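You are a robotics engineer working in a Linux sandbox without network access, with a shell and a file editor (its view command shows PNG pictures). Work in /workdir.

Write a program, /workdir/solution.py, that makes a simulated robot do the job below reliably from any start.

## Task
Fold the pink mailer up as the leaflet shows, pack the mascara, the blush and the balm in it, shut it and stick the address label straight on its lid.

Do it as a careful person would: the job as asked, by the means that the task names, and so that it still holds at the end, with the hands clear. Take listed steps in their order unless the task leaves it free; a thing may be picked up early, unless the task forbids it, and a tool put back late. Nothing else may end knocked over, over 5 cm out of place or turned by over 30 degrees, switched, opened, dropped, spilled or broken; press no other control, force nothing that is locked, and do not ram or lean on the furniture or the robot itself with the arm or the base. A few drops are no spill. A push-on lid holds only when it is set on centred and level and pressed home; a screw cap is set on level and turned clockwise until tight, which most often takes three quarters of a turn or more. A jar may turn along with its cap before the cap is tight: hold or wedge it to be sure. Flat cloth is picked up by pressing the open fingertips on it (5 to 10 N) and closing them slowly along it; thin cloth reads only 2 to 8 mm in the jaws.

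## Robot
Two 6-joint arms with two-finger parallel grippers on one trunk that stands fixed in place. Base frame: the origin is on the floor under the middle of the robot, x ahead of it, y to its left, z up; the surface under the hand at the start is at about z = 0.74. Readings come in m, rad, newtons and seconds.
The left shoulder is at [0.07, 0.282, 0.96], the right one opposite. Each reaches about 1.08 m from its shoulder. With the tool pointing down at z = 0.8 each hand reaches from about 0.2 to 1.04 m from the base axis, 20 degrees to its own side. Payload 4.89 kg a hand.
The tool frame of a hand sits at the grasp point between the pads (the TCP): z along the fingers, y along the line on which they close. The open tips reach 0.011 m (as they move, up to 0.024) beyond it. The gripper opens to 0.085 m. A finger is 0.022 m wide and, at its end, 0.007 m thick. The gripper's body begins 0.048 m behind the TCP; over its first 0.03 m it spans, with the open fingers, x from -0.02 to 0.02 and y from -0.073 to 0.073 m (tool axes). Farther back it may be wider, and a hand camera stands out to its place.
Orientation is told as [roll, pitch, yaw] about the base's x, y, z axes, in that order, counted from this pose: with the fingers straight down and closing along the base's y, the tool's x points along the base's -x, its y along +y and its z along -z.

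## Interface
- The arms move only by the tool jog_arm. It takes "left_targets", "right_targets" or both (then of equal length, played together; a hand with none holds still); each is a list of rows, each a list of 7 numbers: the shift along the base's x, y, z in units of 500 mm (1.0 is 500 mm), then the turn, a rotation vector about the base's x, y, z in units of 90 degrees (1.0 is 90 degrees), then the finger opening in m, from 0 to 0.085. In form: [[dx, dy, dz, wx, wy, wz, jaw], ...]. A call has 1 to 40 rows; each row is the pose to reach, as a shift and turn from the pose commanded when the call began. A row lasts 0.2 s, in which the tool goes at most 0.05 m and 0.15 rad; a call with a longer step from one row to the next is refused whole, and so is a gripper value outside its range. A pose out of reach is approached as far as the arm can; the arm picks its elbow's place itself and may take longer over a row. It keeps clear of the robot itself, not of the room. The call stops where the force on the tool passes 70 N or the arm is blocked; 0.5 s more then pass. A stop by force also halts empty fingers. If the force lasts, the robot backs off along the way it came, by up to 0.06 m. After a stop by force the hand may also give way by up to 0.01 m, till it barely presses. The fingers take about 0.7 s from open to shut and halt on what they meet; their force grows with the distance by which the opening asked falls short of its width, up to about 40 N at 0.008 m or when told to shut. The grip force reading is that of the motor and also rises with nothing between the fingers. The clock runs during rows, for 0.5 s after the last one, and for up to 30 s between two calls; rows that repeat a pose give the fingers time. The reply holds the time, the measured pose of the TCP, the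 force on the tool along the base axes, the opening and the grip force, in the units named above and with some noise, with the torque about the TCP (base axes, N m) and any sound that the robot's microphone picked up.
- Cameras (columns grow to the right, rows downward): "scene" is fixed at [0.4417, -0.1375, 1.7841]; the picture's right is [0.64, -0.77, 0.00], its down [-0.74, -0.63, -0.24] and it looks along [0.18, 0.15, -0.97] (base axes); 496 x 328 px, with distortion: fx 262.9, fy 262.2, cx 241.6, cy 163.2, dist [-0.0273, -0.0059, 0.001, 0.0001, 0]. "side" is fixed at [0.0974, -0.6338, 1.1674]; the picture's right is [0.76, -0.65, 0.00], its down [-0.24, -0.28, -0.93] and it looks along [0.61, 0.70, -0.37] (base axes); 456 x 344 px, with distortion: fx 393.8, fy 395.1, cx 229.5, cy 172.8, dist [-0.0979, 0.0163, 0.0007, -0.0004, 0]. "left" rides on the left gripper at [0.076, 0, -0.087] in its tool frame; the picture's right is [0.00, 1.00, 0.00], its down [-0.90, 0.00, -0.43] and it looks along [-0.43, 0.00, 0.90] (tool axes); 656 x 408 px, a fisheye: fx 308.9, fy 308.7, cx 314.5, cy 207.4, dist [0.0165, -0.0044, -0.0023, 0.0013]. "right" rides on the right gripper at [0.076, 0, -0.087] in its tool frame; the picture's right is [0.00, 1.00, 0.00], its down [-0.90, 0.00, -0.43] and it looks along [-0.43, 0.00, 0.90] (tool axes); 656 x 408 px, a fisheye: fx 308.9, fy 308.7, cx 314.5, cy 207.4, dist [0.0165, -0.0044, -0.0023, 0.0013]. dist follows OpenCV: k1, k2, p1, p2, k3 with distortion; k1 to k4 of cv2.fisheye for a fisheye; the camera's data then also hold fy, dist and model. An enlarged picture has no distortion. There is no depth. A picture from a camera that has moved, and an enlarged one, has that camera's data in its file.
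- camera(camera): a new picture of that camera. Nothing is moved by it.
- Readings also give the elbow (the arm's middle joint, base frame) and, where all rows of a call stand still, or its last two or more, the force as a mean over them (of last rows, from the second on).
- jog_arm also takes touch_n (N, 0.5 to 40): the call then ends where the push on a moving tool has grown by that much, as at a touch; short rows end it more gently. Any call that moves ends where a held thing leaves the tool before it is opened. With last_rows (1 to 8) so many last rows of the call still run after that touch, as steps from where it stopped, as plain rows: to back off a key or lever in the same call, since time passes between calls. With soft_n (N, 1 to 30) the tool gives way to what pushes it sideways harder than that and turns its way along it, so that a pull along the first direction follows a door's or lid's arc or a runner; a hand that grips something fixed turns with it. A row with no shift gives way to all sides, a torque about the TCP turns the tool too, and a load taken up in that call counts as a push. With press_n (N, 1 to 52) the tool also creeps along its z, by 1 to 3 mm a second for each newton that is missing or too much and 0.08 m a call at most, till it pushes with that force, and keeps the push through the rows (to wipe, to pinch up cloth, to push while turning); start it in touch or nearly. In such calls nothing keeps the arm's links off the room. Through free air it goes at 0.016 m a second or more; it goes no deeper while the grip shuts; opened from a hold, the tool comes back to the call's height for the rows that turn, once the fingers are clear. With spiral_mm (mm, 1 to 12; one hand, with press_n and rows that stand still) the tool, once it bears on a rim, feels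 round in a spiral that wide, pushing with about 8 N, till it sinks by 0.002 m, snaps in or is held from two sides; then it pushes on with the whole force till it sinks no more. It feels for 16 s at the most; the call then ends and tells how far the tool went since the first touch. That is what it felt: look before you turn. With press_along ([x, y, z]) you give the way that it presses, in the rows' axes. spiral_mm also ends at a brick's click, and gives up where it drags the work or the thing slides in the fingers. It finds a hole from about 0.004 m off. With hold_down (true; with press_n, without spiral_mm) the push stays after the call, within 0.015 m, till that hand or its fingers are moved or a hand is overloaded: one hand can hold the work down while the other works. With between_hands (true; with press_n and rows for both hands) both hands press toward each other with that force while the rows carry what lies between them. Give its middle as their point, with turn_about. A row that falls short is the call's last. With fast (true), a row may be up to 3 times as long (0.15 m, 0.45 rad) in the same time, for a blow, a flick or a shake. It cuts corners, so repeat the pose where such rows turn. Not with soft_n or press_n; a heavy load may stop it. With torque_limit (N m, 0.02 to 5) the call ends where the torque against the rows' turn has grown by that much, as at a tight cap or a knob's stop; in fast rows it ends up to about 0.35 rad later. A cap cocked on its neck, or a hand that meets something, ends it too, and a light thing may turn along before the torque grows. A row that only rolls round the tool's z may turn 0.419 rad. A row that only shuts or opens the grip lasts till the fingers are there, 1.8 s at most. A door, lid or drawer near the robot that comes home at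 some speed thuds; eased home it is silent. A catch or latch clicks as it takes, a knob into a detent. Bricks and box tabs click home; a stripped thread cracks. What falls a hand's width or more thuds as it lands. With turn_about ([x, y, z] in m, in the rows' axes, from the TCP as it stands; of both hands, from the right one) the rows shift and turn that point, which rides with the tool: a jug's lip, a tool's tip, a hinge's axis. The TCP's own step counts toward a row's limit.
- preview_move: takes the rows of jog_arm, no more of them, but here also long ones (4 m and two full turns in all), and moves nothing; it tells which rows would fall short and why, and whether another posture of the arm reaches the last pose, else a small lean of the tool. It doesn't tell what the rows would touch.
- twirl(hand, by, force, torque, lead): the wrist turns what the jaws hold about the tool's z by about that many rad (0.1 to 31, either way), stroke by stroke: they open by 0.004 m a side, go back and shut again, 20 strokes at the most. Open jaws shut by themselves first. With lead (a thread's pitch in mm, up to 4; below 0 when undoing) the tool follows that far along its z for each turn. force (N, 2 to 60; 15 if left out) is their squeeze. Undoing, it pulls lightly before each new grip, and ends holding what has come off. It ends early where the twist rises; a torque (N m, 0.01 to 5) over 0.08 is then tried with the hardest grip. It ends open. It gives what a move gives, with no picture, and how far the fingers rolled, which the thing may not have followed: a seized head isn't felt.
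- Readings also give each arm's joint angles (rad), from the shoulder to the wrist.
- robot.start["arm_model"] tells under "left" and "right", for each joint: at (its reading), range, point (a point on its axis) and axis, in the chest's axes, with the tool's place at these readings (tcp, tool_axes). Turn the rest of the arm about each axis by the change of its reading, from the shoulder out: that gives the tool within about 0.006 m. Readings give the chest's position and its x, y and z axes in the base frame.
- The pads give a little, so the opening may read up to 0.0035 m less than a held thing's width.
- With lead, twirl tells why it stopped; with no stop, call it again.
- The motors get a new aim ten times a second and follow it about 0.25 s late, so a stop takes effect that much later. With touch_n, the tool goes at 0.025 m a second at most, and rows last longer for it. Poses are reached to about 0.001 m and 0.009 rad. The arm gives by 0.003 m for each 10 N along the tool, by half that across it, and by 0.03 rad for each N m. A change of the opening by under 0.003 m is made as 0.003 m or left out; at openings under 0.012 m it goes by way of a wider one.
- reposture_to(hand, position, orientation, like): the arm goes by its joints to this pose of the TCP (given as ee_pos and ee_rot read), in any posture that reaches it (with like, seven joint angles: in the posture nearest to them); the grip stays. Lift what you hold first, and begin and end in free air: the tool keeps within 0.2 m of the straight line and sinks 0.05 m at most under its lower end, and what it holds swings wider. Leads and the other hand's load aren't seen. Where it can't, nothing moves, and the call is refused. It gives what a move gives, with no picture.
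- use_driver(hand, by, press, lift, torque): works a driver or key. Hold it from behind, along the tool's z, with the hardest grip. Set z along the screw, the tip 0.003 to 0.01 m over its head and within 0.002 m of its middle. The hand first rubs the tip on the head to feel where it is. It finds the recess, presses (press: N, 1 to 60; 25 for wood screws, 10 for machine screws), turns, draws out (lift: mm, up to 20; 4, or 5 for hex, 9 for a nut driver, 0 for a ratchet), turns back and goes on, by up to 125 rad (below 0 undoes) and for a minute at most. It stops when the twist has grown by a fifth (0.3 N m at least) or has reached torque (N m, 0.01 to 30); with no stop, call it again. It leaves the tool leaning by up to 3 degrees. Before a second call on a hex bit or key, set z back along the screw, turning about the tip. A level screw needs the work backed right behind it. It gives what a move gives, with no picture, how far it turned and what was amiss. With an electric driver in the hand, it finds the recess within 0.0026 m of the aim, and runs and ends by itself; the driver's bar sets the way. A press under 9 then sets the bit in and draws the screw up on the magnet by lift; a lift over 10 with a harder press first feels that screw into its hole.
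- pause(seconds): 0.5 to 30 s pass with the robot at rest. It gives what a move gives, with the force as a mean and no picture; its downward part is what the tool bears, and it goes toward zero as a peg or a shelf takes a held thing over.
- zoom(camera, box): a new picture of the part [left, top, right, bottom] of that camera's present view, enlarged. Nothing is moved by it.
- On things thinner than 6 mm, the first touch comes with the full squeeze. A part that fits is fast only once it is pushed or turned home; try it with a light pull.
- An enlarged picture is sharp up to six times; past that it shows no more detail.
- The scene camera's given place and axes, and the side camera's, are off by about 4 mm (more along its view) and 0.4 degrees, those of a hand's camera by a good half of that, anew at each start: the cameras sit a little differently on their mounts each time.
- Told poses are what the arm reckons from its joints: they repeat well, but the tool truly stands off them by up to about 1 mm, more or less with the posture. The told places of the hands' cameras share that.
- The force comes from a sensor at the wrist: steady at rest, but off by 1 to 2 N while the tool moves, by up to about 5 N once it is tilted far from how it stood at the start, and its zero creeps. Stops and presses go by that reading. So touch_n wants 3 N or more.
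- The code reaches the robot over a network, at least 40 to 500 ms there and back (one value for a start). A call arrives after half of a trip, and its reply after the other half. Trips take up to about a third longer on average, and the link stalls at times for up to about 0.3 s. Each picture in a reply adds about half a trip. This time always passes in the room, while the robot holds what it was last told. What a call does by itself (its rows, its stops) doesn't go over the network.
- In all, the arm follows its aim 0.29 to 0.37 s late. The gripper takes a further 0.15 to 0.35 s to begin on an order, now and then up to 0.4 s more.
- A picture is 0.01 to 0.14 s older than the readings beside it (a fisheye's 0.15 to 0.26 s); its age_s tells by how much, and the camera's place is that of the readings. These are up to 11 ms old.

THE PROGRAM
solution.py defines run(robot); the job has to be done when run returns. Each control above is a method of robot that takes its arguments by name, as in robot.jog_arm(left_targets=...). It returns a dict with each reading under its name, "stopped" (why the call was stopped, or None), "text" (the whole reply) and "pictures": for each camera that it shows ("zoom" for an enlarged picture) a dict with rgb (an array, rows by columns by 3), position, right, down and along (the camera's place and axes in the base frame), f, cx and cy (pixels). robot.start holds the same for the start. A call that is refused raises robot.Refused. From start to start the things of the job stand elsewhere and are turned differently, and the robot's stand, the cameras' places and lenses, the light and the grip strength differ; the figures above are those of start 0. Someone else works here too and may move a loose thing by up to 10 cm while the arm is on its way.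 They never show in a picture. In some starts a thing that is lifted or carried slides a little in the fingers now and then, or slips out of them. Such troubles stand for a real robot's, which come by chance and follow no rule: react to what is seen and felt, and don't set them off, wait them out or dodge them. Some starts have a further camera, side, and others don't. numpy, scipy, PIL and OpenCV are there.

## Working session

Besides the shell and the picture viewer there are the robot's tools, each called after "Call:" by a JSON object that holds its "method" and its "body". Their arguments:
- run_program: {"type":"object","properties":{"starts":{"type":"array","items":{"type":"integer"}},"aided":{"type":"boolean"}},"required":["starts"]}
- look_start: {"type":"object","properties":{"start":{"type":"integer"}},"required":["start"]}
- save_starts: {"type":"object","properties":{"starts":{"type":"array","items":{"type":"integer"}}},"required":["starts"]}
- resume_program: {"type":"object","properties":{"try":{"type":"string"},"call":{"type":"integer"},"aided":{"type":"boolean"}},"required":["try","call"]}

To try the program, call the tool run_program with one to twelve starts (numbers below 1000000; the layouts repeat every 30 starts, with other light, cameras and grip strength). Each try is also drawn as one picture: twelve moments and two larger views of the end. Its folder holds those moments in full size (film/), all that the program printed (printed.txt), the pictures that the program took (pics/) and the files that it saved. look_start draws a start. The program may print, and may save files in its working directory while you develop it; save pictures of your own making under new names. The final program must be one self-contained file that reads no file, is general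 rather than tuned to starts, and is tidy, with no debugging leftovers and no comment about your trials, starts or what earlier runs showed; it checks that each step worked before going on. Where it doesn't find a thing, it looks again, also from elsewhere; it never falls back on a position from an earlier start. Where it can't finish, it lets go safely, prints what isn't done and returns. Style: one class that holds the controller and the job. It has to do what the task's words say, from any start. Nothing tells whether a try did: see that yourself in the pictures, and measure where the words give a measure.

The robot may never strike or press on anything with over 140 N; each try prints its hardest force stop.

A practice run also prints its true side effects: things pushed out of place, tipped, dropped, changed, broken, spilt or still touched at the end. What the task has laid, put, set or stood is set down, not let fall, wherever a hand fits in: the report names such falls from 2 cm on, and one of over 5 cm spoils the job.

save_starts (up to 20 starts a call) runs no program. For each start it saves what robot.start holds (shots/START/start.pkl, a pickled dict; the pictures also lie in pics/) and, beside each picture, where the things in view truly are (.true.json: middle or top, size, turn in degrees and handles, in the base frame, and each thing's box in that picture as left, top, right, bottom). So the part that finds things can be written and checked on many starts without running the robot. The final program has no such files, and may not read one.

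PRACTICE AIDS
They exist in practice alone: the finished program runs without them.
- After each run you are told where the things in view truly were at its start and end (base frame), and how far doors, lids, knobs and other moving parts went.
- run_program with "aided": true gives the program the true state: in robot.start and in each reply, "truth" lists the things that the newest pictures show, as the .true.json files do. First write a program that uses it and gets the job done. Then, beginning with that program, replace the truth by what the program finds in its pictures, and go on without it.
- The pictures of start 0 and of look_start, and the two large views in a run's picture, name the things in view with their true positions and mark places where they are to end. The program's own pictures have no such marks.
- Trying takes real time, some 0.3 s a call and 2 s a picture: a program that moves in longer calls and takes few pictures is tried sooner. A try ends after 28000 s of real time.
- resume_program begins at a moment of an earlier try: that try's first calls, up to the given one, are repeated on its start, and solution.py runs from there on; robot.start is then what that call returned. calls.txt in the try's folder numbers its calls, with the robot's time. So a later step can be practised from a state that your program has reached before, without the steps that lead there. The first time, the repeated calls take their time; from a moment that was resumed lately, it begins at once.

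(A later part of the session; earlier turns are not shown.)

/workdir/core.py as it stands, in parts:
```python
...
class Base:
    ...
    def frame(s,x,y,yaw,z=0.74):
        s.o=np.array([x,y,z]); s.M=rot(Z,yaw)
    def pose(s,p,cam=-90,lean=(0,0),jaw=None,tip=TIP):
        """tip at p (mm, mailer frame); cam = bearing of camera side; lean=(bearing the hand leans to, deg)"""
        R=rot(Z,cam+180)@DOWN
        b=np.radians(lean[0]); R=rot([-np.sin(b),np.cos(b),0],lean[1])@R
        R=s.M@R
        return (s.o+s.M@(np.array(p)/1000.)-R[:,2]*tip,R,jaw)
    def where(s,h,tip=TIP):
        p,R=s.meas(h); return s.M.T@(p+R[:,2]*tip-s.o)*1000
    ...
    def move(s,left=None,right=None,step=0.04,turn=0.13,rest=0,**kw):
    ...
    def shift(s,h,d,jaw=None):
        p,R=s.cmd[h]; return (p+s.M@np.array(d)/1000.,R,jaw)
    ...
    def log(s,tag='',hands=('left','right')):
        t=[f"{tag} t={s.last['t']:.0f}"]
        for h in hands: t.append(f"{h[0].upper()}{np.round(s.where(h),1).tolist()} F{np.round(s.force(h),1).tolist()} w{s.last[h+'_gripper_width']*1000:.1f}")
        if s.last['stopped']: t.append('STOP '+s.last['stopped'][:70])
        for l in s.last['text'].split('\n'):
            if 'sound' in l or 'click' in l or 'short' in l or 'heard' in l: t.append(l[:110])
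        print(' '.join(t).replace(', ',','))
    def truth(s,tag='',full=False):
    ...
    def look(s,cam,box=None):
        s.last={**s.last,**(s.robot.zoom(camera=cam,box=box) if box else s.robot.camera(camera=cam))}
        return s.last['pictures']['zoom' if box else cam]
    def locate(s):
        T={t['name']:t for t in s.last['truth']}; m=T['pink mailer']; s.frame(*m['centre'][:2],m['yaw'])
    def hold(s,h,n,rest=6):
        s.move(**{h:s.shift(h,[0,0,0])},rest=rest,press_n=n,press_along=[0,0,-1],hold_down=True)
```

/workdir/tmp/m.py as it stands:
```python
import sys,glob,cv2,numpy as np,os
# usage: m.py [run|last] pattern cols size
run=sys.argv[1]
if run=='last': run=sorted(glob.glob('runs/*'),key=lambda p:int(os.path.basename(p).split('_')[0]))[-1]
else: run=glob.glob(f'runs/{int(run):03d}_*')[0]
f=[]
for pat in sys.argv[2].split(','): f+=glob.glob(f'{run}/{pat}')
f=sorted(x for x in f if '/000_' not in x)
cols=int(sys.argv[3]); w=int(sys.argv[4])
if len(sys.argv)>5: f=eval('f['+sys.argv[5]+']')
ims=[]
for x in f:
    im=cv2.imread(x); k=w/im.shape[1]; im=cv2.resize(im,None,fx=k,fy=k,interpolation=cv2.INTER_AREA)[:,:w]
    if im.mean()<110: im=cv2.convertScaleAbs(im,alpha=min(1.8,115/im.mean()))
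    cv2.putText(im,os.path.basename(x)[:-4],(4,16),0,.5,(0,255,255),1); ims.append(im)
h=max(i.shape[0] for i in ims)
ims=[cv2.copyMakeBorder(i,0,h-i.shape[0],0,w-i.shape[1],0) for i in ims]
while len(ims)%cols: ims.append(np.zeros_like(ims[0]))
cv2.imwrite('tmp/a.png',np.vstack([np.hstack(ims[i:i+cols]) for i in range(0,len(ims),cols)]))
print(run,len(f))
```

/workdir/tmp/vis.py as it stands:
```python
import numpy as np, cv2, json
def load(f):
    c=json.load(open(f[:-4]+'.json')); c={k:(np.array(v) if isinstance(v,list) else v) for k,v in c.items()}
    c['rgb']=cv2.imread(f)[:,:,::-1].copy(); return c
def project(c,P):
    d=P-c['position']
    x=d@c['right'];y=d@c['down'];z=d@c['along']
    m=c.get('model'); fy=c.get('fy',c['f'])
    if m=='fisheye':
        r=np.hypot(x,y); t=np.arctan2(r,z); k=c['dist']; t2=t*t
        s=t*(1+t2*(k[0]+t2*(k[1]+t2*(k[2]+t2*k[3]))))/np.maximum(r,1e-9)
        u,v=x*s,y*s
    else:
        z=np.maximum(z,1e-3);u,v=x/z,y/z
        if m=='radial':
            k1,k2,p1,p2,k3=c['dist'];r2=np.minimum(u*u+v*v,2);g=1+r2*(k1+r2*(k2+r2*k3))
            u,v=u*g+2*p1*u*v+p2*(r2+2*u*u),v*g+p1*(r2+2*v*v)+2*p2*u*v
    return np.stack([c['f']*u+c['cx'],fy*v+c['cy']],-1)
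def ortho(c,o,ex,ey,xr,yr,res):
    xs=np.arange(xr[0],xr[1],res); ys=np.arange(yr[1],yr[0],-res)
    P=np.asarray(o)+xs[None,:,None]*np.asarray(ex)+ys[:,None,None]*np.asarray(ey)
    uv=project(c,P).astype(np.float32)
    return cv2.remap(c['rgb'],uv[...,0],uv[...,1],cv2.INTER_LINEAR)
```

```bash
cd /workdir && cat > exp.py <<'E'
EDGE=0.425
SG={'left':-1,'right':1}
OTHER={'left':'right','right':'left'}
def rad(a): return np.radians(a)
class Job(Base):
    def out(s,h,deg): return (0 if h=='right' else 180,deg)
    def loc(s):
        s.look('scene'); s.locate()
    def yaw(s): return np.degrees(np.arctan2(s.M[1,0],s.M[0,0]))
    def away(s,h):
        w=s.where(h)
        s.move(**{h:[s.shift(h,[0,0,max(1,60-w[2])]),s.pose([SG[h]*230,-20,200],jaw=0)]})
    def press(s,h,x,y,lean=0,n=25):
        L=s.out(h,lean)
        s.move(**{h:[s.pose([x,y,90],lean=L,jaw=0),s.pose([x,y,8+5.4*np.sin(rad(lean))],lean=L)]},rest=1)
        s.hold(h,n)
    def slide(s,x,y,yaw,at=(0,50),r=85):
        pts=lambda z:{h:s.pose([at[0]+SG[h]*r,at[1],z],lean=s.out(h,8),jaw=0) for h in SG}
        s.move(**pts(90)); s.move(**pts(10)); s.move(**pts(-1),step=0.004,rest=1); s.log('press')
        o0,y0=s.o.copy(),s.yaw(); path={h:[] for h in SG}
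        for t in np.linspace(0,1,11)[1:]:
            s.frame(*(o0[:2]+(np.array([x,y])-o0[:2])*t),y0+(yaw-y0)*t)
            for h,p in pts(-1).items(): path[h].append(p)
        s.move(**path,step=0.01,rest=1); s.log('slid'); s.move(**pts(30)); s.truth()
    def front(s):
        s.move(left=s.pose([-150,-100,120],jaw=0))
        s.press('right',55,30,15)
        def push(a):
            le=np.interp(a,[20,90],[22,0]); g=rad(le); A=rad(a)
            t=np.array([0,np.sin(A),np.cos(A)]); e=np.array([0,-np.cos(A),np.sin(A)])
            corner=np.array([0,np.cos(g),np.sin(g)])*5.5
            c=np.array([-50,-61.5,1.2])-t*1.2
            if a>90: return s.pose(c+e*51-corner,cam=180)
            return s.pose(c+e*62.5-corner+9*np.array([0,np.sin(g),-np.cos(g)]),cam=180,lean=(-90,le))
        s.move(left=[s.pose([-50,-150,40],cam=180,lean=(-90,22)),s.pose([-50,-142,-18],cam=180,lean=(-90,22))])
        s.move(left=[push(a) for a in range(-6,140,6)],rest=2,step=0.02); s.log('front'); s.truth()
        s.move(left=[push(a) for a in (120,100)]+[s.pose([-50,-75,100],cam=180)])
        s.move(right=s.shift('right',[0,0,40])); s.truth()
    def back(s):
        L=s.out('left',45)
        s.move(left=[s.pose([-150,100,120],lean=L),s.pose([-125,265,40],lean=L)],right=[s.pose([50,0,110],lean=s.out('right',0)),s.pose([50,-84,90])])
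        s.move(right=s.pose([50,-84,66])); s.move(right=s.pose([50,-90,48]),step=0.005,rest=2); s.truth('seesaw'); s.look('side')
        s.move(left=[s.pose([-110,265,8],lean=L),s.pose([-72,265,8],lean=L)])
        s.move(right=s.pose([50,-84,70]),step=0.005); s.move(right=s.pose([100,-60,110])); s.truth('on finger')
        s.press('right',140,25,35); s.truth('held'); s.look('side')
        def push(a):
            A=rad(a); e=np.array([0,np.cos(A),np.sin(A)]); t=np.array([0,-np.sin(A),np.cos(A)])
            off=np.interp(a,[0,45,90,140],[20,22,12,12])
            return s.pose(np.array([-72,61.5,1.2])+e*203-t*off,lean=L)
        for a0,a1 in((8,45),(45,90),(90,120),(120,142)):
            s.move(left=[push(a) for a in np.linspace(a0,a1,8)],rest=2); s.log(a1); s.truth()
        s.look('side')
        s.move(left=[push(a) for a in np.linspace(142,62,8)]); s.move(left=s.shift('left',[-90,0,0])); s.truth(); s.look('side')
def run(robot):
    s=Job(robot); s.loc()
    for k in range(2): s.slide(EDGE+0.1,0.09,-90); s.loc()
    s.front(); s.loc()
    s.move(left=s.pose([-85,30,110]))
    s.slide(EDGE+0.02,0.09,-90,at=(0,60)); s.loc()
    s.back()
E
python - <<'E'
import sys; sys.path.insert(0,'/workdir/tmp')
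from vis import *
c=load('/workdir/runs/003_start0/pics/000_left.png')
c=load('/workdir/shots/0/pics/000_side.png')
im=ortho(c,[0,0,.74],np.array([0,-1.,0]),np.array([1.,0,0]),(-.4,.3),(.35,.55),.001).astype(float).mean(2)
for col in (100,300,500,650):
    p=im[:,col-10:col+10].mean(1); g=np.abs(np.diff(p)); i=np.argsort(-g)[:3]; print(col,.55-i*.001,g[i].round())
E
cat core.py exp.py > solution.py
```

```text
100 [0.45  0.451 0.449] [15. 14. 13.]
300 [0.449 0.448 0.45 ] [23. 21. 19.]
500 [0.448 0.447 0.449] [23. 20. 19.]
650 [0.447 0.448 0.446] [27. 24. 19.]
```

```bash
cd /workdir && sed -i 's/^EDGE=0.425/EDGE=0.445/' exp.py && cat core.py exp.py > solution.py; python - <<'E'
import sys; sys.path.insert(0,'/workdir/tmp')
from vis import *
for n in ('scene','left','right'):
  c=load(f'/workdir/shots/0/pics/000_{n}.png')
  im=ortho(c,[0,0,.74],np.array([0,-1.,0]),np.array([1.,0,0]),(-.4,.3),(.35,.55),.001).astype(float).mean(2)
  for col in (100,300,500):
    p=im[:,col-10:col+10].mean(1); g=np.abs(np.diff(p)); i=np.argsort(-g)[:3]; print(n,col,.55-i*.001,g[i].round())
E
```

```text
scene 100 [0.447 0.446 0.448] [15. 15. 14.]
scene 300 [0.446 0.445 0.447] [18. 16. 16.]
scene 500 [0.446 0.445 0.447] [12. 12. 11.]
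left 100 [0.526 0.525 0.527] [116.  47.   5.]
left 300 [0.497 0.496 0.495] [35. 34. 34.]
left 500 [0.438 0.437 0.439] [38. 25. 24.]
right 100 [0.448 0.449 0.447] [38. 27. 20.]
right 300 [0.448 0.447 0.424] [50. 37. 31.]
right 500 [0.452 0.451 0.453] [168.  36.  31.]
```

Call:
{"method": "run_program", "body": {"starts": [0], "aided": true}}

```text
start 0: the program ran to its end; ended at 79 s after 46 calls; force stops 0; side effects: gv box right side is still touched; picture: runs/021_start0/film.png
truly, at the start (base frame, m): pink mailer middle [0.607, 0.121, 0.741], turned -96.0 degrees; mascara middle [0.802, 0.377, 0.749], turned -144.0 degrees; pink mailer inside top [0.611, 0.12, 0.743], turned -96.0 degrees; blush middle [0.52, 0.375, 0.748], turned -165.0 degrees; balm middle [0.535, -0.276, 0.748], turned 145.0 degrees; address label middle [0.731, -0.249, 0.815], turned -53.0 degrees; pink mailer left inner wall middle [0.629, 0.324, 0.741], turned to 0.0 degrees (shut 90.0, open 0.0); pink mailer left wall top middle [0.626, 0.29, 0.741], turned to 0.0 degrees (shut 90.0, open 0.0); pink mailer left back ear middle [0.712, 0.237, 0.741], turned to 0.0 degrees (shut 90.0, open 0.0); pink mailer left outer wall middle [0.622, 0.255, 0.741], turned to 0.0 degrees (shut 90.0, open 0.0); pink mailer right inner wall middle [0.585, -0.082, 0.741], turned to 0.0 degrees (shut 90.0, open 0.0); pink mailer right wall top middle [0.589, -0.048, 0.741], turned to 0.0 degrees (shut 90.0, open 0.0); label feeder middle [0.759, -0.229, 0.777], turned -53.0 degrees; pink mailer left lid wing middle [0.804, 0.215, 0.741], turned to 0.0 degrees (shut 90.0, open 0.0); pink mailer right outer wall middle [0.592, -0.013, 0.741], turned to 0.0 degrees (shut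 90.0, open 0.0); pink mailer left front ear middle [0.53, 0.257, 0.741], turned to -0.0 degrees (shut 90.0, open 0.0)
truly, at the end (base frame, m): pink mailer middle [0.475, 0.091, 0.742], turned -90.0 degrees; mascara middle [0.802, 0.377, 0.749], turned -144.0 degrees; pink mailer inside top [0.479, 0.091, 0.743], turned -90.0 degrees; blush middle [0.52, 0.375, 0.748], turned -165.0 degrees; balm middle [0.535, -0.276, 0.748], turned 145.0 degrees; address label middle [0.731, -0.249, 0.815], turned -53.0 degrees; pink mailer right wall top middle [0.474, -0.079, 0.741], turned to 0.3 degrees (shut 90.0, open 0.0); pink mailer right outer wall middle [0.474, -0.044, 0.741], turned to -0.0 degrees (shut 90.0, open 0.0); pink mailer right inner wall middle [0.474, -0.113, 0.742], turned to -0.0 degrees (shut 90.0, open 0.0); pink mailer right back ear middle [0.566, -0.037, 0.742], turned to 0.0 degrees (shut 90.0, open 0.0); pink mailer right front ear middle [0.383, -0.036, 0.744], turned to 0.0 degrees (shut 90.0, open 0.0); pink mailer right lid wing middle [0.66, -0.025, 0.742], turned to 0.0 degrees (shut 90.0, open 0.0); pink mailer back wall middle [0.568, 0.091, 0.741], turned to 0.0 degrees (shut 90.0, open 0.0); pink mailer front wall middle [0.382, 0.092, 0.744], turned to 4.7 degrees (shut 90.0, open 0.0); pink mailer left lid wing middle [0.661, 0.206, 0.742], turned to 0.0 degrees (shut 90.0, open 0.0); pink mailer left back ear middle [0.567, 0.218, 0.742], turned to 0.0 degrees (shut 90.0, open 0.0)
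truly, parts that move: pink mailer left inner wall turns from 90 (shut) to 0 (open) degrees: 0 at the start, 0 to 0 on the way, -0 at the end; pink mailer left wall top turns from 90 (shut) to 0 (open) degrees: 0 at the start, 0 to 0 on the way, -0 at the end; pink mailer left back ear turns from 90 (shut) to 0 (open) degrees: 0 at the start, 0 to 0 on the way, 0 at the end; pink mailer left outer wall turns from 90 (shut) to 0 (open) degrees: 0 at the start, 0 to 0 on the way, 0 at the end; pink mailer right inner wall turns from 90 (shut) to 0 (open) degrees: 0 at the start, 0 to 0 on the way, -0 at the end; pink mailer right wall top turns from 90 (shut) to 0 (open) degrees: 0 at the start, 0 to 0.3 on the way, 0.3 at the end; pink mailer left lid wing turns from 90 (shut) to 0 (open) degrees: 0 at the start, 0 to 0 on the way, 0 at the end; pink mailer right outer wall turns from 90 (shut) to 0 (open) degrees: 0 at the start, 0 to 0 on the way, -0 at the end
press t=5 L[-85.1,50.1,3.0] F[-0.6,-2.3,8.9] w0.0 R[84.9,50.5,2.9] F[1.1,-1.7,7.9] w0.0
slid t=8 L[-85.5,51.6,3.0] F[-2.6,2.3,8.2] w0.0 R[84.3,51.1,2.9] F[-1.9,1.9,6.3] w0.0
     M[0.552, 0.094, 0.742] -92.0 tilt0
press t=13 L[-85.0,49.9,2.9] F[-0.9,-2.1,8.8] w0.0 R[84.6,50.1,2.7] F[1.0,-2.2,8.2] w0.0
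slid t=16 L[-85.7,51.7,2.9] F[-3.2,2.6,7.8] w0.0 R[84.1,51.7,2.6] F[-1.7,1.5,7.3] w0.0
     M[0.548, 0.091, 0.741] -90.0 tilt0
front t=33 L[-50.0,-30.4,36.6] F[-0.9,-0.4,0.2] w0.0 R[54.9,32.5,2.5] F[1.7,-1.3,25.2] w0.0
     M[0.552, 0.092, 0.741] -92.0 tilt0 Fwall=5
     M[0.551, 0.091, 0.742] -92.0 tilt0 Fwall=5
press t=43 L[-84.9,60.1,3.0] F[-1.1,-3.1,10.2] w0.0 R[84.3,60.0,2.9] F[0.9,-1.9,7.6] w0.0
slid t=46 L[-85.2,61.9,2.9] F[-1.4,2.1,8.8] w0.0 R[85.2,61.9,2.9] F[1.1,2.9,6.6] w0.0
     M[0.475, 0.091, 0.742] -90.0 tilt0
    seesaw M[0.475, 0.091, 0.742] -90.0 tilt0 Fwall=5
    on finger M[0.475, 0.091, 0.742] -90.0 tilt0 Fwall=5
    held M[0.475, 0.091, 0.742] -90.0 tilt0
45 t=64 L[-72.1,220.0,129.5] F[-1.0,0.8,-2.1] w0.0 R[139.8,25.8,4.0] F[-1.5,-5.5,24.9] w0.0
     M[0.475, 0.091, 0.742] -90.0 tilt0
90 t=67 L[-71.8,73.2,204.6] F[-0.9,0.6,-1.9] w0.0 R[139.9,25.8,3.9] F[-1.0,-5.2,24.7] w0.0
     M[0.475, 0.091, 0.742] -90.0 tilt0 Fwall=5
120 t=70 L[-71.4,-29.7,183.3] F[-1.3,0.5,-1.6] w0.0 R[139.8,25.9,4.0] F[-1.4,-5.7,24.5] w0.0
     M[0.475, 0.091, 0.742] -90.0 tilt0 Fwall=5
142 t=72 L[-71.3,-91.7,135.9] F[-1.2,0.6,-1.7] w0.0 R[139.8,25.9,4.0] F[-1.5,-5.3,24.6] w0.0
     M[0.475, 0.091, 0.742] -90.0 tilt0 Fwall=5
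     M[0.475, 0.091, 0.742] -90.0 tilt0 Fwall=5
```

```bash
cd /workdir && cat runs/021_start0/calls.txt | cut -c1-110; python tmp/m.py last 'pics/*.png' 3 496
```

```text
1 0.1 s camera
2 2.5 s jog_arm
3 3.6 s jog_arm
4 5.2 s jog_arm
5 8.1 s jog_arm
6 9.0 s jog_arm
7 9.2 s camera
8 10.3 s jog_arm
9 11.5 s jog_arm
10 13.0 s jog_arm
11 15.9 s jog_arm
12 16.9 s jog_arm
13 17.0 s camera
14 18.9 s jog_arm
15 20.9 s jog_arm
16 23.0 s jog_arm
17 26.8 s jog_arm
18 32.9 s jog_arm
19 34.4 s jog_arm
20 35.5 s jog_arm
21 35.6 s camera
22 38.8 s jog_arm
23 40.0 s jog_arm
24 41.1 s jog_arm
25 42.6 s jog_arm
26 45.5 s jog_arm
27 46.5 s jog_arm
28 46.6 s camera
29 49.5 s jog_arm
30 50.5 s jog_arm
31 52.4 s jog_arm
32 52.5 s camera
33 53.7 s jog_arm
34 55.5 s jog_arm
35 56.6 s jog_arm
36 58.9 s jog_arm
37 61.0 s jog_arm
38 61.1 s camera
39 63.9 s jog_arm
40 66.8 s jog_arm
41 69.6 s jog_arm
42 72.3 s jog_arm
43 72.4 s camera
44 76.2 s jog_arm
45 78.4 s jog_arm
46 78.5 s camera
runs/021_start0 9
```

View /workdir/tmp/a.png

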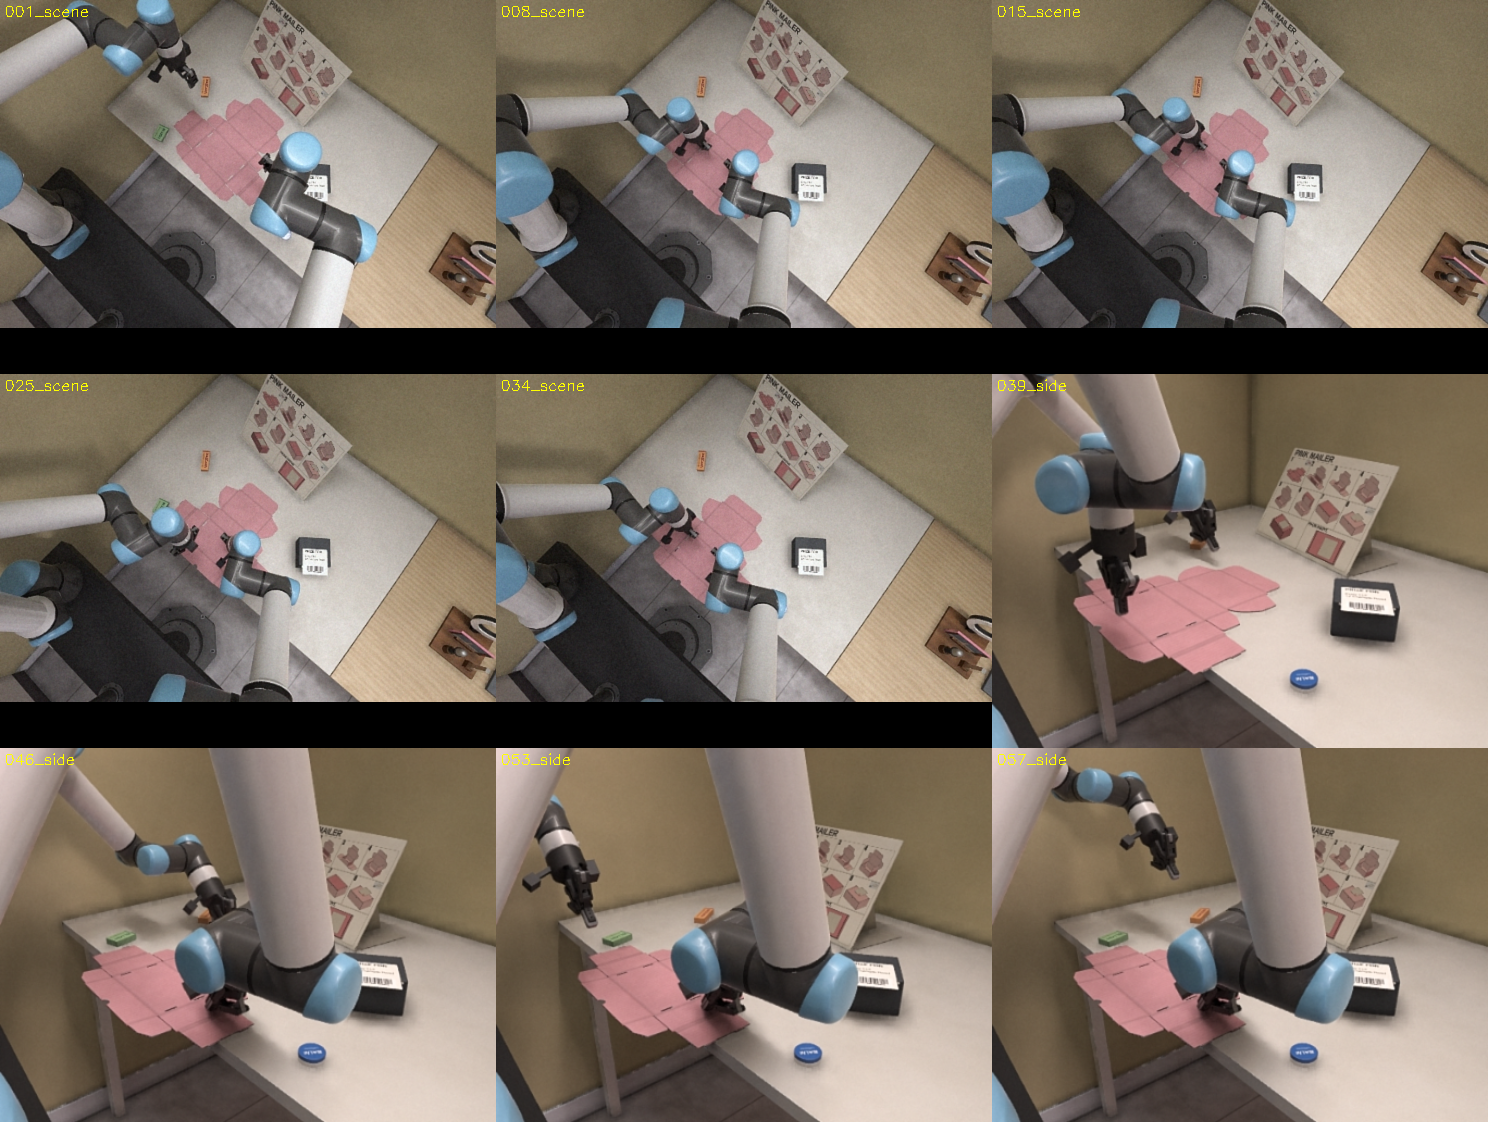

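```bash
cd /workdir && python - <<'E'
s=open('exp.py').read()
s=s.replace("le=np.interp(a,[20,90],[22,0])","le=np.interp(a,[30,90],[25,0])").replace("corner+9*np.array","corner+np.interp(a,[0,90],[24,12])*np.array")
s=s.replace("s.pose([-50,-150,40],cam=180,lean=(-90,22)),s.pose([-50,-142,-18],cam=180,lean=(-90,22))","s.pose([-50,-155,40],cam=180,lean=(-90,25)),s.pose([-50,-145,-38],cam=180,lean=(-90,25))")
s=s.replace("s.press('right',55,30,15)","s.press('right',55,30,15); s.truth('held')").replace("range(-6,140,6)","range(-12,140,6)")
s=s.replace("for k in range(2): s.slide(EDGE+0.1,0.09,-90); s.loc()","#").replace("EDGE+0.02,0.09","EDGE+0.011,0.09")
open('exp.py','w').write(s)
E
cat core.py exp.py > solution.py
```

```text
(no output)
```

Call:
{"method": "resume_program", "body": {"try": "021_start0", "call": 12, "aided": true}}

```text
start 0: the program ran to its end; ended at 78 s after 34 calls; force stops 0; side effects: gv box right side is still touched; picture: runs/022_start0/film.png
truly, at the start (base frame, m): pink mailer middle [0.607, 0.121, 0.741], turned -96.0 degrees; mascara middle [0.802, 0.377, 0.749], turned -144.0 degrees; pink mailer inside top [0.611, 0.12, 0.743], turned -96.0 degrees; blush middle [0.52, 0.375, 0.748], turned -165.0 degrees; balm middle [0.535, -0.276, 0.748], turned 145.0 degrees; address label middle [0.731, -0.249, 0.815], turned -53.0 degrees; pink mailer left inner wall middle [0.629, 0.324, 0.741], turned to 0.0 degrees (shut 90.0, open 0.0); pink mailer left wall top middle [0.626, 0.29, 0.741], turned to 0.0 degrees (shut 90.0, open 0.0); pink mailer left back ear middle [0.712, 0.237, 0.741], turned to 0.0 degrees (shut 90.0, open 0.0); pink mailer left outer wall middle [0.622, 0.255, 0.741], turned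 to 0.0 degrees (shut 90.0, open 0.0); pink mailer right inner wall middle [0.585, -0.082, 0.741], turned to 0.0 degrees (shut 90.0, open 0.0); pink mailer right wall top middle [0.589, -0.048, 0.741], turned to 0.0 degrees (shut 90.0, open 0.0); label feeder middle [0.759, -0.229, 0.777], turned -53.0 degrees; pink mailer left lid wing middle [0.804, 0.215, 0.741], turned to 0.0 degrees (shut 90.0, open 0.0); pink mailer right outer wall middle [0.592, -0.013, 0.741], turned to 0.0 degrees (shut 90.0, open 0.0); pink mailer left front ear middle [0.53, 0.257, 0.741], turned to -0.0 degrees (shut 90.0, open 0.0)
truly, at the end (base frame, m): pink mailer middle [0.477, 0.085, 0.742], turned -95.0 degrees; mascara middle [0.802, 0.377, 0.749], turned -144.0 degrees; pink mailer inside top [0.481, 0.085, 0.743], turned -95.0 degrees; blush middle [0.52, 0.375, 0.748], turned -165.0 degrees; balm middle [0.535, -0.276, 0.748], turned 145.0 degrees; address label middle [0.731, -0.249, 0.815], turned -53.0 degrees; pink mailer right outer wall middle [0.465, -0.05, 0.741], turned to -0.0 degrees (shut 90.0, open 0.0); pink mailer right wall top middle [0.462, -0.084, 0.741], turned to 0.3 degrees (shut 90.0, open 0.0); pink mailer right inner wall middle [0.46, -0.118, 0.742], turned to 0.0 degrees (shut 90.0, open 0.0); pink mailer right back ear middle [0.557, -0.05, 0.742], turned to 1.3 degrees (shut 90.0, open 0.0); pink mailer right front ear middle [0.388, -0.035, 0.767], turned to -0.0 degrees (shut 90.0, open 0.0); pink mailer back wall middle [0.569, 0.077, 0.742], turned to 0.1 degrees (shut 90.0, open 0.0); pink mailer right lid wing middle [0.652, -0.046, 0.742], turned to 0.0 degrees (shut 90.0, open 0.0); pink mailer front wall middle [0.398, 0.092, 0.768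], turned to 56.9 degrees (shut 90.0, open 0.0); pink mailer left lid wing middle [0.671, 0.185, 0.742], turned to -0.0 degrees (shut 90.0, open 0.0); pink mailer left back ear middle [0.579, 0.204, 0.742], turned to 0.0 degrees (shut 90.0, open 0.0)
truly, parts that move: pink mailer left inner wall turns from 90 (shut) to 0 (open) degrees: 0 at the start, 0 to 0 on the way, -0 at the end; pink mailer left wall top turns from 90 (shut) to 0 (open) degrees: 0 at the start, 0 to 0 on the way, 0 at the end; pink mailer left back ear turns from 90 (shut) to 0 (open) degrees: 0 at the start, 0 to 0 on the way, 0 at the end; pink mailer left outer wall turns from 90 (shut) to 0 (open) degrees: 0 at the start, 0 to 0.1 on the way, 0.1 at the end; pink mailer right inner wall turns from 90 (shut) to 0 (open) degrees: 0 at the start, 0 to 0 on the way, 0 at the end; pink mailer right wall top turns from 90 (shut) to 0 (open) degrees: 0 at the start, 0 to 0.3 on the way, 0.3 at the end; pink mailer left lid wing turns from 90 (shut) to 0 (open) degrees: 0 at the start, 0 to 0 on the way, -0 at the end; pink mailer right outer wall turns from 90 (shut) to 0 (open) degrees: 0 at the start, 0 to 1.2 on the way, -0 at the end
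    held M[0.548, 0.091, 0.741] -90.0 tilt0
front t=33 L[-49.0,-29.7,39.2] F[0.5,-1.3,4.2] w0.0 R[54.6,32.9,2.6] F[0.2,0.2,24.6] w0.0
     M[0.552, 0.092, 0.741] -92.0 tilt0 Fwall=132
     M[0.551, 0.092, 0.742] -92.0 tilt0 Fwall=67
press t=43 L[-84.8,60.7,3.2] F[-1.0,-2.4,10.4] w0.0 R[84.9,60.1,3.0] F[0.8,-1.5,7.2] w0.0
slid t=46 L[-85.4,62.7,2.9] F[-0.8,4.4,10.3] w0.0 R[84.9,61.0,2.9] F[1.6,1.3,7.2] w0.0
     M[0.468, 0.091, 0.742] -91.0 tilt0
    seesaw M[0.474, 0.094, 0.744] -89.0 tilt6 Fwall=59
    on finger M[0.477, 0.085, 0.743] -95.0 tilt4 Fwall=57 Bwall=-1
    held M[0.477, 0.085, 0.744] -95.0 tilt1 ROwall=1 RBear=1 lid=1 Bwall=2
45 t=64 L[-72.1,220.8,129.0] F[-1.1,0.6,-2.2] w0.0 R[140.4,25.0,3.8] F[1.2,-3.3,24.6] w0.0
     M[0.477, 0.085, 0.741] -95.0 tilt0 RBear=1 Fwall=57
90 t=67 L[-72.1,73.6,203.6] F[-0.9,0.6,-2.2] w0.0 R[140.4,25.1,3.8] F[1.2,-3.4,24.3] w0.0
     M[0.477, 0.085, 0.741] -95.0 tilt0 RBear=1 Fwall=57
120 t=70 L[-72.5,-29.0,182.8] F[-1.1,0.8,-1.8] w0.0 R[140.4,25.1,3.8] F[1.4,-3.3,24.7] w0.0
     M[0.477, 0.085, 0.741] -95.0 tilt0 RBear=1 Fwall=57
142 t=73 L[-71.8,-91.0,135.2] F[-1.1,0.7,-1.7] w0.0 R[140.4,25.1,3.8] F[1.3,-3.3,24.6] w0.0
     M[0.477, 0.085, 0.741] -95.0 tilt0 RBear=1 Fwall=57
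     M[0.477, 0.085, 0.742] -95.0 tilt0 RBear=1 Fwall=57
```

```bash
cd /workdir && python tmp/m.py last 'pics/*side.png' 3 600 0:3; cat runs/022_start0/calls.txt | cut -c1-110 | tr '\n' ';'
```

```text
runs/022_start0 3
1 0.1 s camera;2 2.5 s jog_arm;3 3.6 s jog_arm;4 5.2 s jog_arm;5 8.1 s jog_arm;6 9.0 s jog_arm;7 9.2 s camera;8 10.3 s jog_arm;9 11.5 s jog_arm;10 13.0 s jog_arm;11 15.9 s jog_arm;12 16.9 s jog_arm;13 17.0 s camera;14 18.8 s jog_arm;15 20.7 s jog_arm;16 22.9 s jog_arm;17 26.6 s jog_arm;18 33.1 s jog_arm;19 34.6 s jog_arm;20 35.8 s jog_arm;21 35.9 s camera;22 39.1 s jog_arm;23 40.5 s jog_arm;24 41.6 s jog_arm;25 43.1 s jog_arm;26 46.1 s jog_arm;27 47.0 s jog_arm;28 47.1 s camera;29 49.9 s jog_arm;30 50.8 s jog_arm;31 52.8 s jog_arm;32 52.9 s camera;33 54.1 s jog_arm;34 55.8 s jog_arm;35 57.0 s jog_arm;36 59.3 s jog_arm;37 61.4 s jog_arm;38 61.5 s camera;39 64.3 s jog_arm;40 67.0 s jog_arm;41 69.9 s jog_arm;42 72.6 s jog_arm;43 72.7 s camera;44 76.5 s jog_arm;45 78.0 s jog_arm;46 78.1 s camera;
```

View /workdir/tmp/a.png

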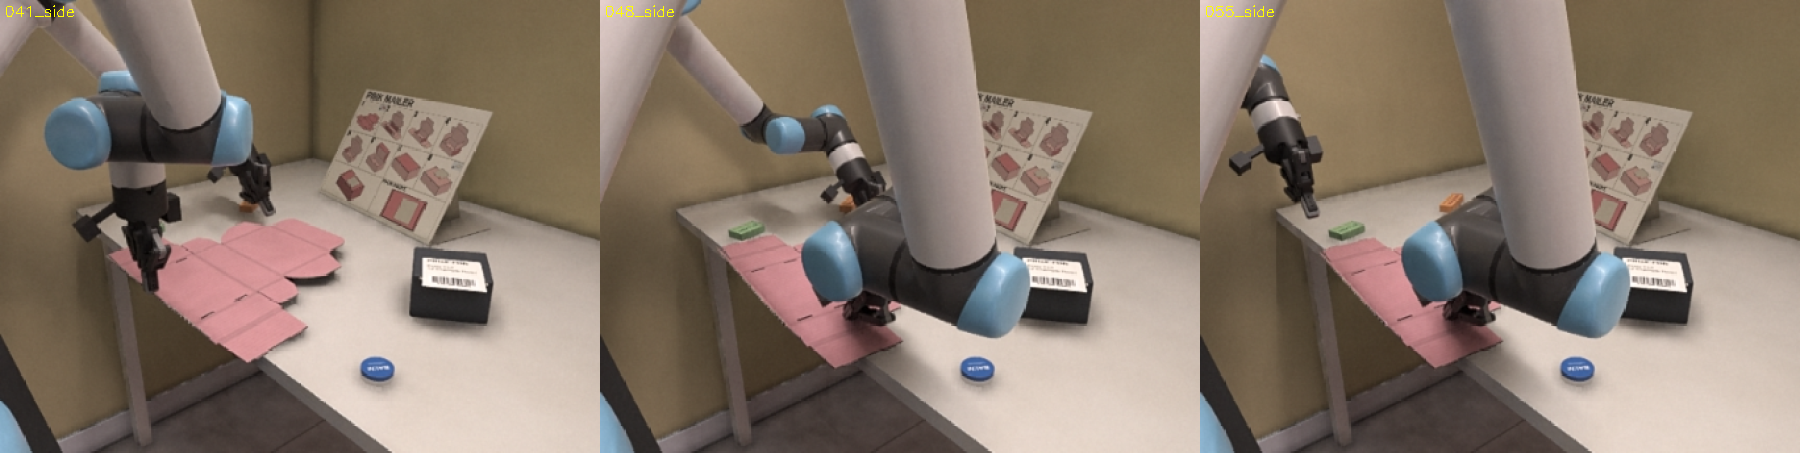

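```bash
cd /workdir
python - <<'E'
s=open('exp.py').read()
a=s.index("    def back(s):"); b=s.index("def run(")
s=s[:a]+'''    def back(s):
        L=s.out('left',45); e=(s.M.T@(np.array([EDGE,s.o[1],s.o[2]])-s.o))[1]*1000; print('edge',e)
        grip=lambda z,t=0:s.pose([30,e,z],cam=0,lean=(-90,t),jaw=0.06,tip=0.019)
        s.move(left=[s.pose([-150,100,120],lean=L),s.pose([-125,265,40],lean=L)],right=[s.shift('right',[0,0,70]),grip(100)])
        s.move(right=grip(10)); s.move(right=grip(-5),step=0.005,rest=1); s.log('grip')
        s.move(right=grip(-5,15),turn=0.05,rest=1); s.log('tilt'); s.truth(); s.look('side')
        def push(a):
            A=rad(a); e=np.array([0,np.cos(A),np.sin(A)]); t=np.array([0,-np.sin(A),np.cos(A)])
            off=np.interp(a,[0,45,70,90,140],[37,35,24,12.5,12])
            return s.pose(np.array([-68,61.5,1.2])+e*205-t*off,lean=L)
        s.move(left=[s.pose([-110,265,9],lean=L),s.pose([-68,265,9],lean=L),push(22)]); s.truth('under')
        s.move(right=grip(-5),turn=0.05); s.log('untilt'); s.truth()
        s.move(left=[push(a) for a in np.linspace(22,70,8)],rest=2); s.log(70); s.truth(); s.look('side')
        s.move(left=[push(a) for a in np.linspace(70,25,5)]); s.move(right=grip(100)); s.truth()
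        s.press('right',140,20,35); s.truth('held')
        for a0,a1 in((25,90),(90,120),(120,142)):
            s.move(left=[push(a) for a in np.linspace(a0,a1,8)],rest=2); s.log(a1); s.truth()
        s.look('side')
        s.move(left=[push(a) for a in np.linspace(142,62,8)]); s.move(left=s.shift('left',[-90,0,0])); s.truth(); s.look('side')
'''+s[b:]
s=s.replace("s.press('right',55,30,15); s.truth('held')","s.press('right',5,40,lean=(90,20),cam=0)")
s=s.replace('''    def press(s,h,x,y,lean=0,n=25):
        L=s.out(h,lean)
        s.move(**{h:[s.pose([x,y,90],lean=L,jaw=0),s.pose([x,y,8+5.4*np.sin(rad(lean))],lean=L)]},rest=1)''','''    def press(s,h,x,y,lean=0,n=25,cam=-90):
        L=lean if isinstance(lean,tuple) else s.out(h,lean)
        s.move(**{h:[s.pose([x,y,90],cam,L,jaw=0),s.pose([x,y,8+5.4*np.sin(rad(L[1]))],cam,L)]},rest=1)''')
s=s.replace("[-50,","[-28,").replace("EDGE+0.011,0.09","EDGE+0.004,0.09")
s=s.replace("s.move(right=s.shift('right',[0,0,40])); s.truth()","s.move(right=s.shift('right',[0,0,80])); s.truth()")
open('exp.py','w').write(s)
E
cat core.py exp.py > solution.py
```

```text
(no output)
```

Call:
{"method": "resume_program", "body": {"try": "021_start0", "call": 12, "aided": true}}

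```text
start 0: the program ran to its end; ended at 93 s after 36 calls; force stops 0; side effects: gv box right side is still touched; picture: runs/023_start0/film.png
truly, at the start (base frame, m): pink mailer middle [0.607, 0.121, 0.741], turned -96.0 degrees; mascara middle [0.802, 0.377, 0.749], turned -144.0 degrees; pink mailer inside top [0.611, 0.12, 0.743], turned -96.0 degrees; blush middle [0.52, 0.375, 0.748], turned -165.0 degrees; balm middle [0.535, -0.276, 0.748], turned 145.0 degrees; address label middle [0.731, -0.249, 0.815], turned -53.0 degrees; pink mailer left inner wall middle [0.629, 0.324, 0.741], turned to 0.0 degrees (shut 90.0, open 0.0); pink mailer left wall top middle [0.626, 0.29, 0.741], turned to 0.0 degrees (shut 90.0, open 0.0); pink mailer left back ear middle [0.712, 0.237, 0.741], turned to 0.0 degrees (shut 90.0, open 0.0); pink mailer left outer wall middle [0.622, 0.255, 0.741], turned to 0.0 degrees (shut 90.0, open 0.0); pink mailer right inner wall middle [0.585, -0.082, 0.741], turned to 0.0 degrees (shut 90.0, open 0.0); pink mailer right wall top middle [0.589, -0.048, 0.741], turned to 0.0 degrees (shut 90.0, open 0.0); label feeder middle [0.759, -0.229, 0.777], turned -53.0 degrees; pink mailer left lid wing middle [0.804, 0.215, 0.741], turned to 0.0 degrees (shut 90.0, open 0.0); pink mailer right outer wall middle [0.592, -0.013, 0.741], turned to 0.0 degrees (shut 90.0, open 0.0); pink mailer left front ear middle [0.53, 0.257, 0.741], turned to -0.0 degrees (shut 90.0, open 0.0)
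truly, at the end (base frame, m): pink mailer middle [0.457, 0.092, 0.742], turned -96.0 degrees; mascara middle [0.802, 0.377, 0.749], turned -144.0 degrees; pink mailer inside top [0.461, 0.091, 0.743], turned -96.0 degrees; blush middle [0.52, 0.375, 0.748], turned -165.0 degrees; balm middle [0.535, -0.276, 0.748], turned 145.0 degrees; address label middle [0.731, -0.249, 0.815], turned -53.0 degrees; pink mailer right outer wall middle [0.442, -0.043, 0.741], turned to -0.0 degrees (shut 90.0, open 0.0); pink mailer right wall top middle [0.438, -0.077, 0.741], turned to 0.3 degrees (shut 90.0, open 0.0); pink mailer right back ear middle [0.534, -0.045, 0.744], turned to 0.0 degrees (shut 90.0, open 0.0); pink mailer right inner wall middle [0.434, -0.111, 0.742], turned to -0.0 degrees (shut 90.0, open 0.0); pink mailer right front ear middle [0.37, -0.027, 0.769], turned to -1.2 degrees (shut 90.0, open 0.0); pink mailer right lid wing middle [0.628, -0.043, 0.751], turned to -0.0 degrees (shut 90.0, open 0.0); pink mailer back wall middle [0.549, 0.081, 0.744], turned to 4.4 degrees (shut 90.0, open 0.0); pink mailer front wall middle [0.384, 0.1, 0.77], turned to 67.8 degrees (shut 90.0, open 0.0); pink mailer left lid wing middle [0.653, 0.186, 0.751], turned to -0.0 degrees (shut 90.0, open 0.0); pink mailer left back ear middle [0.562, 0.208, 0.744], turned to 0.0 degrees (shut 90.0, open 0.0)
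truly, parts that move: pink mailer left inner wall turns from 90 (shut) to 0 (open) degrees: 0 at the start, 0 to 0 on the way, -0 at the end; pink mailer left wall top turns from 90 (shut) to 0 (open) degrees: 0 at the start, 0 to 0 on the way, 0 at the end; pink mailer left back ear turns from 90 (shut) to 0 (open) degrees: 0 at the start, 0 to 0 on the way, 0 at the end; pink mailer left outer wall turns from 90 (shut) to 0 (open) degrees: 0 at the start, 0 to 0.1 on the way, 0 at the end; pink mailer right inner wall turns from 90 (shut) to 0 (open) degrees: 0 at the start, 0 to 0 on the way, -0 at the end; pink mailer right wall top turns from 90 (shut) to 0 (open) degrees: 0 at the start, 0 to 0.3 on the way, 0.3 at the end; pink mailer left lid wing turns from 90 (shut) to 0 (open) degrees: 0 at the start, 0 to 0 on the way, -0 at the end; pink mailer right outer wall turns from 90 (shut) to 0 (open) degrees: 0 at the start, 0 to 0.1 on the way, -0 at the end
front t=35 L[-28.6,-31.1,36.5] F[0.3,-4.4,2.5] w0.0 R[5.1,41.9,2.8] F[2.1,-0.9,25.4] w0.0
     M[0.549, 0.092, 0.741] -90.0 tilt0 Fwall=136 LFear=-2 RFear=-2
     M[0.549, 0.091, 0.742] -90.0 tilt0 Fwall=70 LFear=-1 RFear=-1
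press t=48 L[-85.6,60.4,3.0] F[-0.7,-2.7,11.2] w0.0 R[84.9,60.5,2.8] F[1.2,-2.3,9.6] w0.0
slid t=52 L[-86.1,63.2,2.9] F[-1.8,4.4,10.8] w0.0 R[85.3,62.9,2.8] F[1.7,3.3,7.3] w0.0
     M[0.461, 0.091, 0.741] -91.0 tilt0 LFear=-1 RFear=-1
edge -15.997563122502275
grip t=61 L[-125.8,264.7,39.3] F[-1.0,0.1,-1.6] w0.0 R[30.5,-14.8,-3.2] F[5.6,-2.0,17.5] w62.4
tilt t=63 L[-125.8,264.7,39.2] F[-1.1,0.2,-1.8] w0.0 R[30.2,-14.9,-4.2] F[4.1,-3.3,13.6] w62.0
     M[0.46, 0.091, 0.745] -91.0 tilt15 Fwall=69 RFear=-1
    under M[0.461, 0.091, 0.745] -92.0 tilt15 Fwall=68 RFear=-1 lid=1
untilt t=67 L[-68.9,265.1,43.9] F[-2.4,0.2,-3.3] w0.0 R[29.8,-12.4,-3.4] F[2.4,1.4,15.1] w62.4
     M[0.462, 0.091, 0.742] -93.0 tilt3 Fwall=68 Bwall=11 RFear=-1 lid=8
70 t=69 L[-69.0,242.3,102.9] F[-2.0,1.6,-2.4] w0.0 R[29.6,-10.1,-0.2] F[1.9,-0.4,5.7] w60.8 STOP stopped in row 4 (right hand): the held thing left the tool; the comma
     M[0.462, 0.091, 0.744] -93.0 tilt11 Fwall=68 Tflap=1 Bwall=17 RFear=-1 lid=9
     M[0.457, 0.091, 0.746] -96.0 tilt4 Fwall=68 Tflap=1 RFear=-1 Bwall=4
    held M[0.457, 0.092, 0.742] -96.0 tilt0 RFear=-1 Tflap=1 Bwall=4
90 t=82 L[-68.1,73.7,206.2] F[-1.3,0.3,-1.6] w0.0 R[139.7,19.7,3.9] F[-0.7,-5.2,25.8] w0.0
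     M[0.457, 0.092, 0.742] -96.0 tilt0 RFear=-1 Bwall=4 Fwall=68
120 t=85 L[-68.0,-31.0,184.9] F[-1.4,0.6,-2.1] w0.0 R[139.7,19.7,3.9] F[-0.7,-4.7,24.8] w0.0
     M[0.457, 0.092, 0.742] -96.0 tilt0 RFear=-1 Bwall=4 LFear=-1 Fwall=68
142 t=88 L[-67.9,-93.4,137.2] F[-0.9,0.4,-1.8] w0.0 R[139.7,19.7,3.9] F[-0.8,-4.8,25.0] w0.0
     M[0.457, 0.092, 0.742] -96.0 tilt0 RFear=-1 LFear=-1 Fwall=68 Bwall=4
     M[0.457, 0.092, 0.742] -96.0 tilt0 RFear=-1 Bwall=4 Fwall=68
```

```bash
cd /workdir
python - <<'E'
s=open('exp.py').read()
a=s.index("    def back(s):"); b=s.index("def run(")
s=s[:a]+'''    def back(s):
        L=s.out('left',45); e=(s.M.T@(np.array([EDGE,s.o[1],s.o[2]])-s.o))[1]*1000; print('edge',e)
        grip=lambda z,t=0,y=0:s.pose([0,e+y,z],cam=-90,lean=(-90,t),jaw=0)
        s.move(left=[s.pose([-150,100,120],lean=L),s.pose([-125,265,40],lean=L)],right=[s.shift('right',[0,0,20]),grip(60)])
        s.move(right=grip(10)); s.move(right=grip(-5),step=0.005,rest=1); s.log('grip')
        s.move(right=grip(-5,17),turn=0.05,rest=1); s.log('tilt'); s.truth(); s.look('side')
        def push(a,y=0):
            A=rad(a); e=np.array([0,np.cos(A),np.sin(A)]); t=np.array([0,-np.sin(A),np.cos(A)])
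            off=np.interp(a,[0,45,70,90,140],[37,35,24,12.5,12])
            return s.pose(np.array([-68,61.5+y,1.2])+e*205-t*off,lean=L)
        s.move(left=[s.pose([-110,262,9],lean=L),s.pose([-68,262,9],lean=L)]); s.truth('under')
        s.move(right=grip(-5,0,50),left=push(15,45),turn=0.05); s.log('untilt'); s.truth(); s.loc()
        s.move(left=[push(a) for a in np.linspace(15,70,8)],rest=2); s.log(70); s.truth(); s.look('side')
        s.move(left=[push(a) for a in np.linspace(70,25,5)]); s.move(right=s.shift('right',[0,-20,100])); s.truth()
        s.press('right',140,20,35); s.truth('held')
        for a0,a1 in((25,90),(90,120),(120,142)):
            s.move(left=[push(a) for a in np.linspace(a0,a1,8)],rest=2); s.log(a1); s.truth()
        s.look('side')
        s.move(left=[push(a) for a in np.linspace(142,62,8)]); s.move(left=s.shift('left',[-90,0,0])); s.truth(); s.look('side')
def run(robot):
    s=Job(robot); s.loc()
    s.move(left=s.pose([-85,30,110]))
    s.slide(EDGE-0.04,0.09,-90,at=(0,90)); s.loc()
    s.back()
'''
open('exp.py','w').write(s)
E
cat core.py exp.py > solution.py; grep -n camera runs/023_start0/calls.txt | head -5
```

```text
1:1 0.1 s camera
7:7 9.2 s camera
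13:13 17.0 s camera
21:21 38.2 s camera
28:28 53.6 s camera
```

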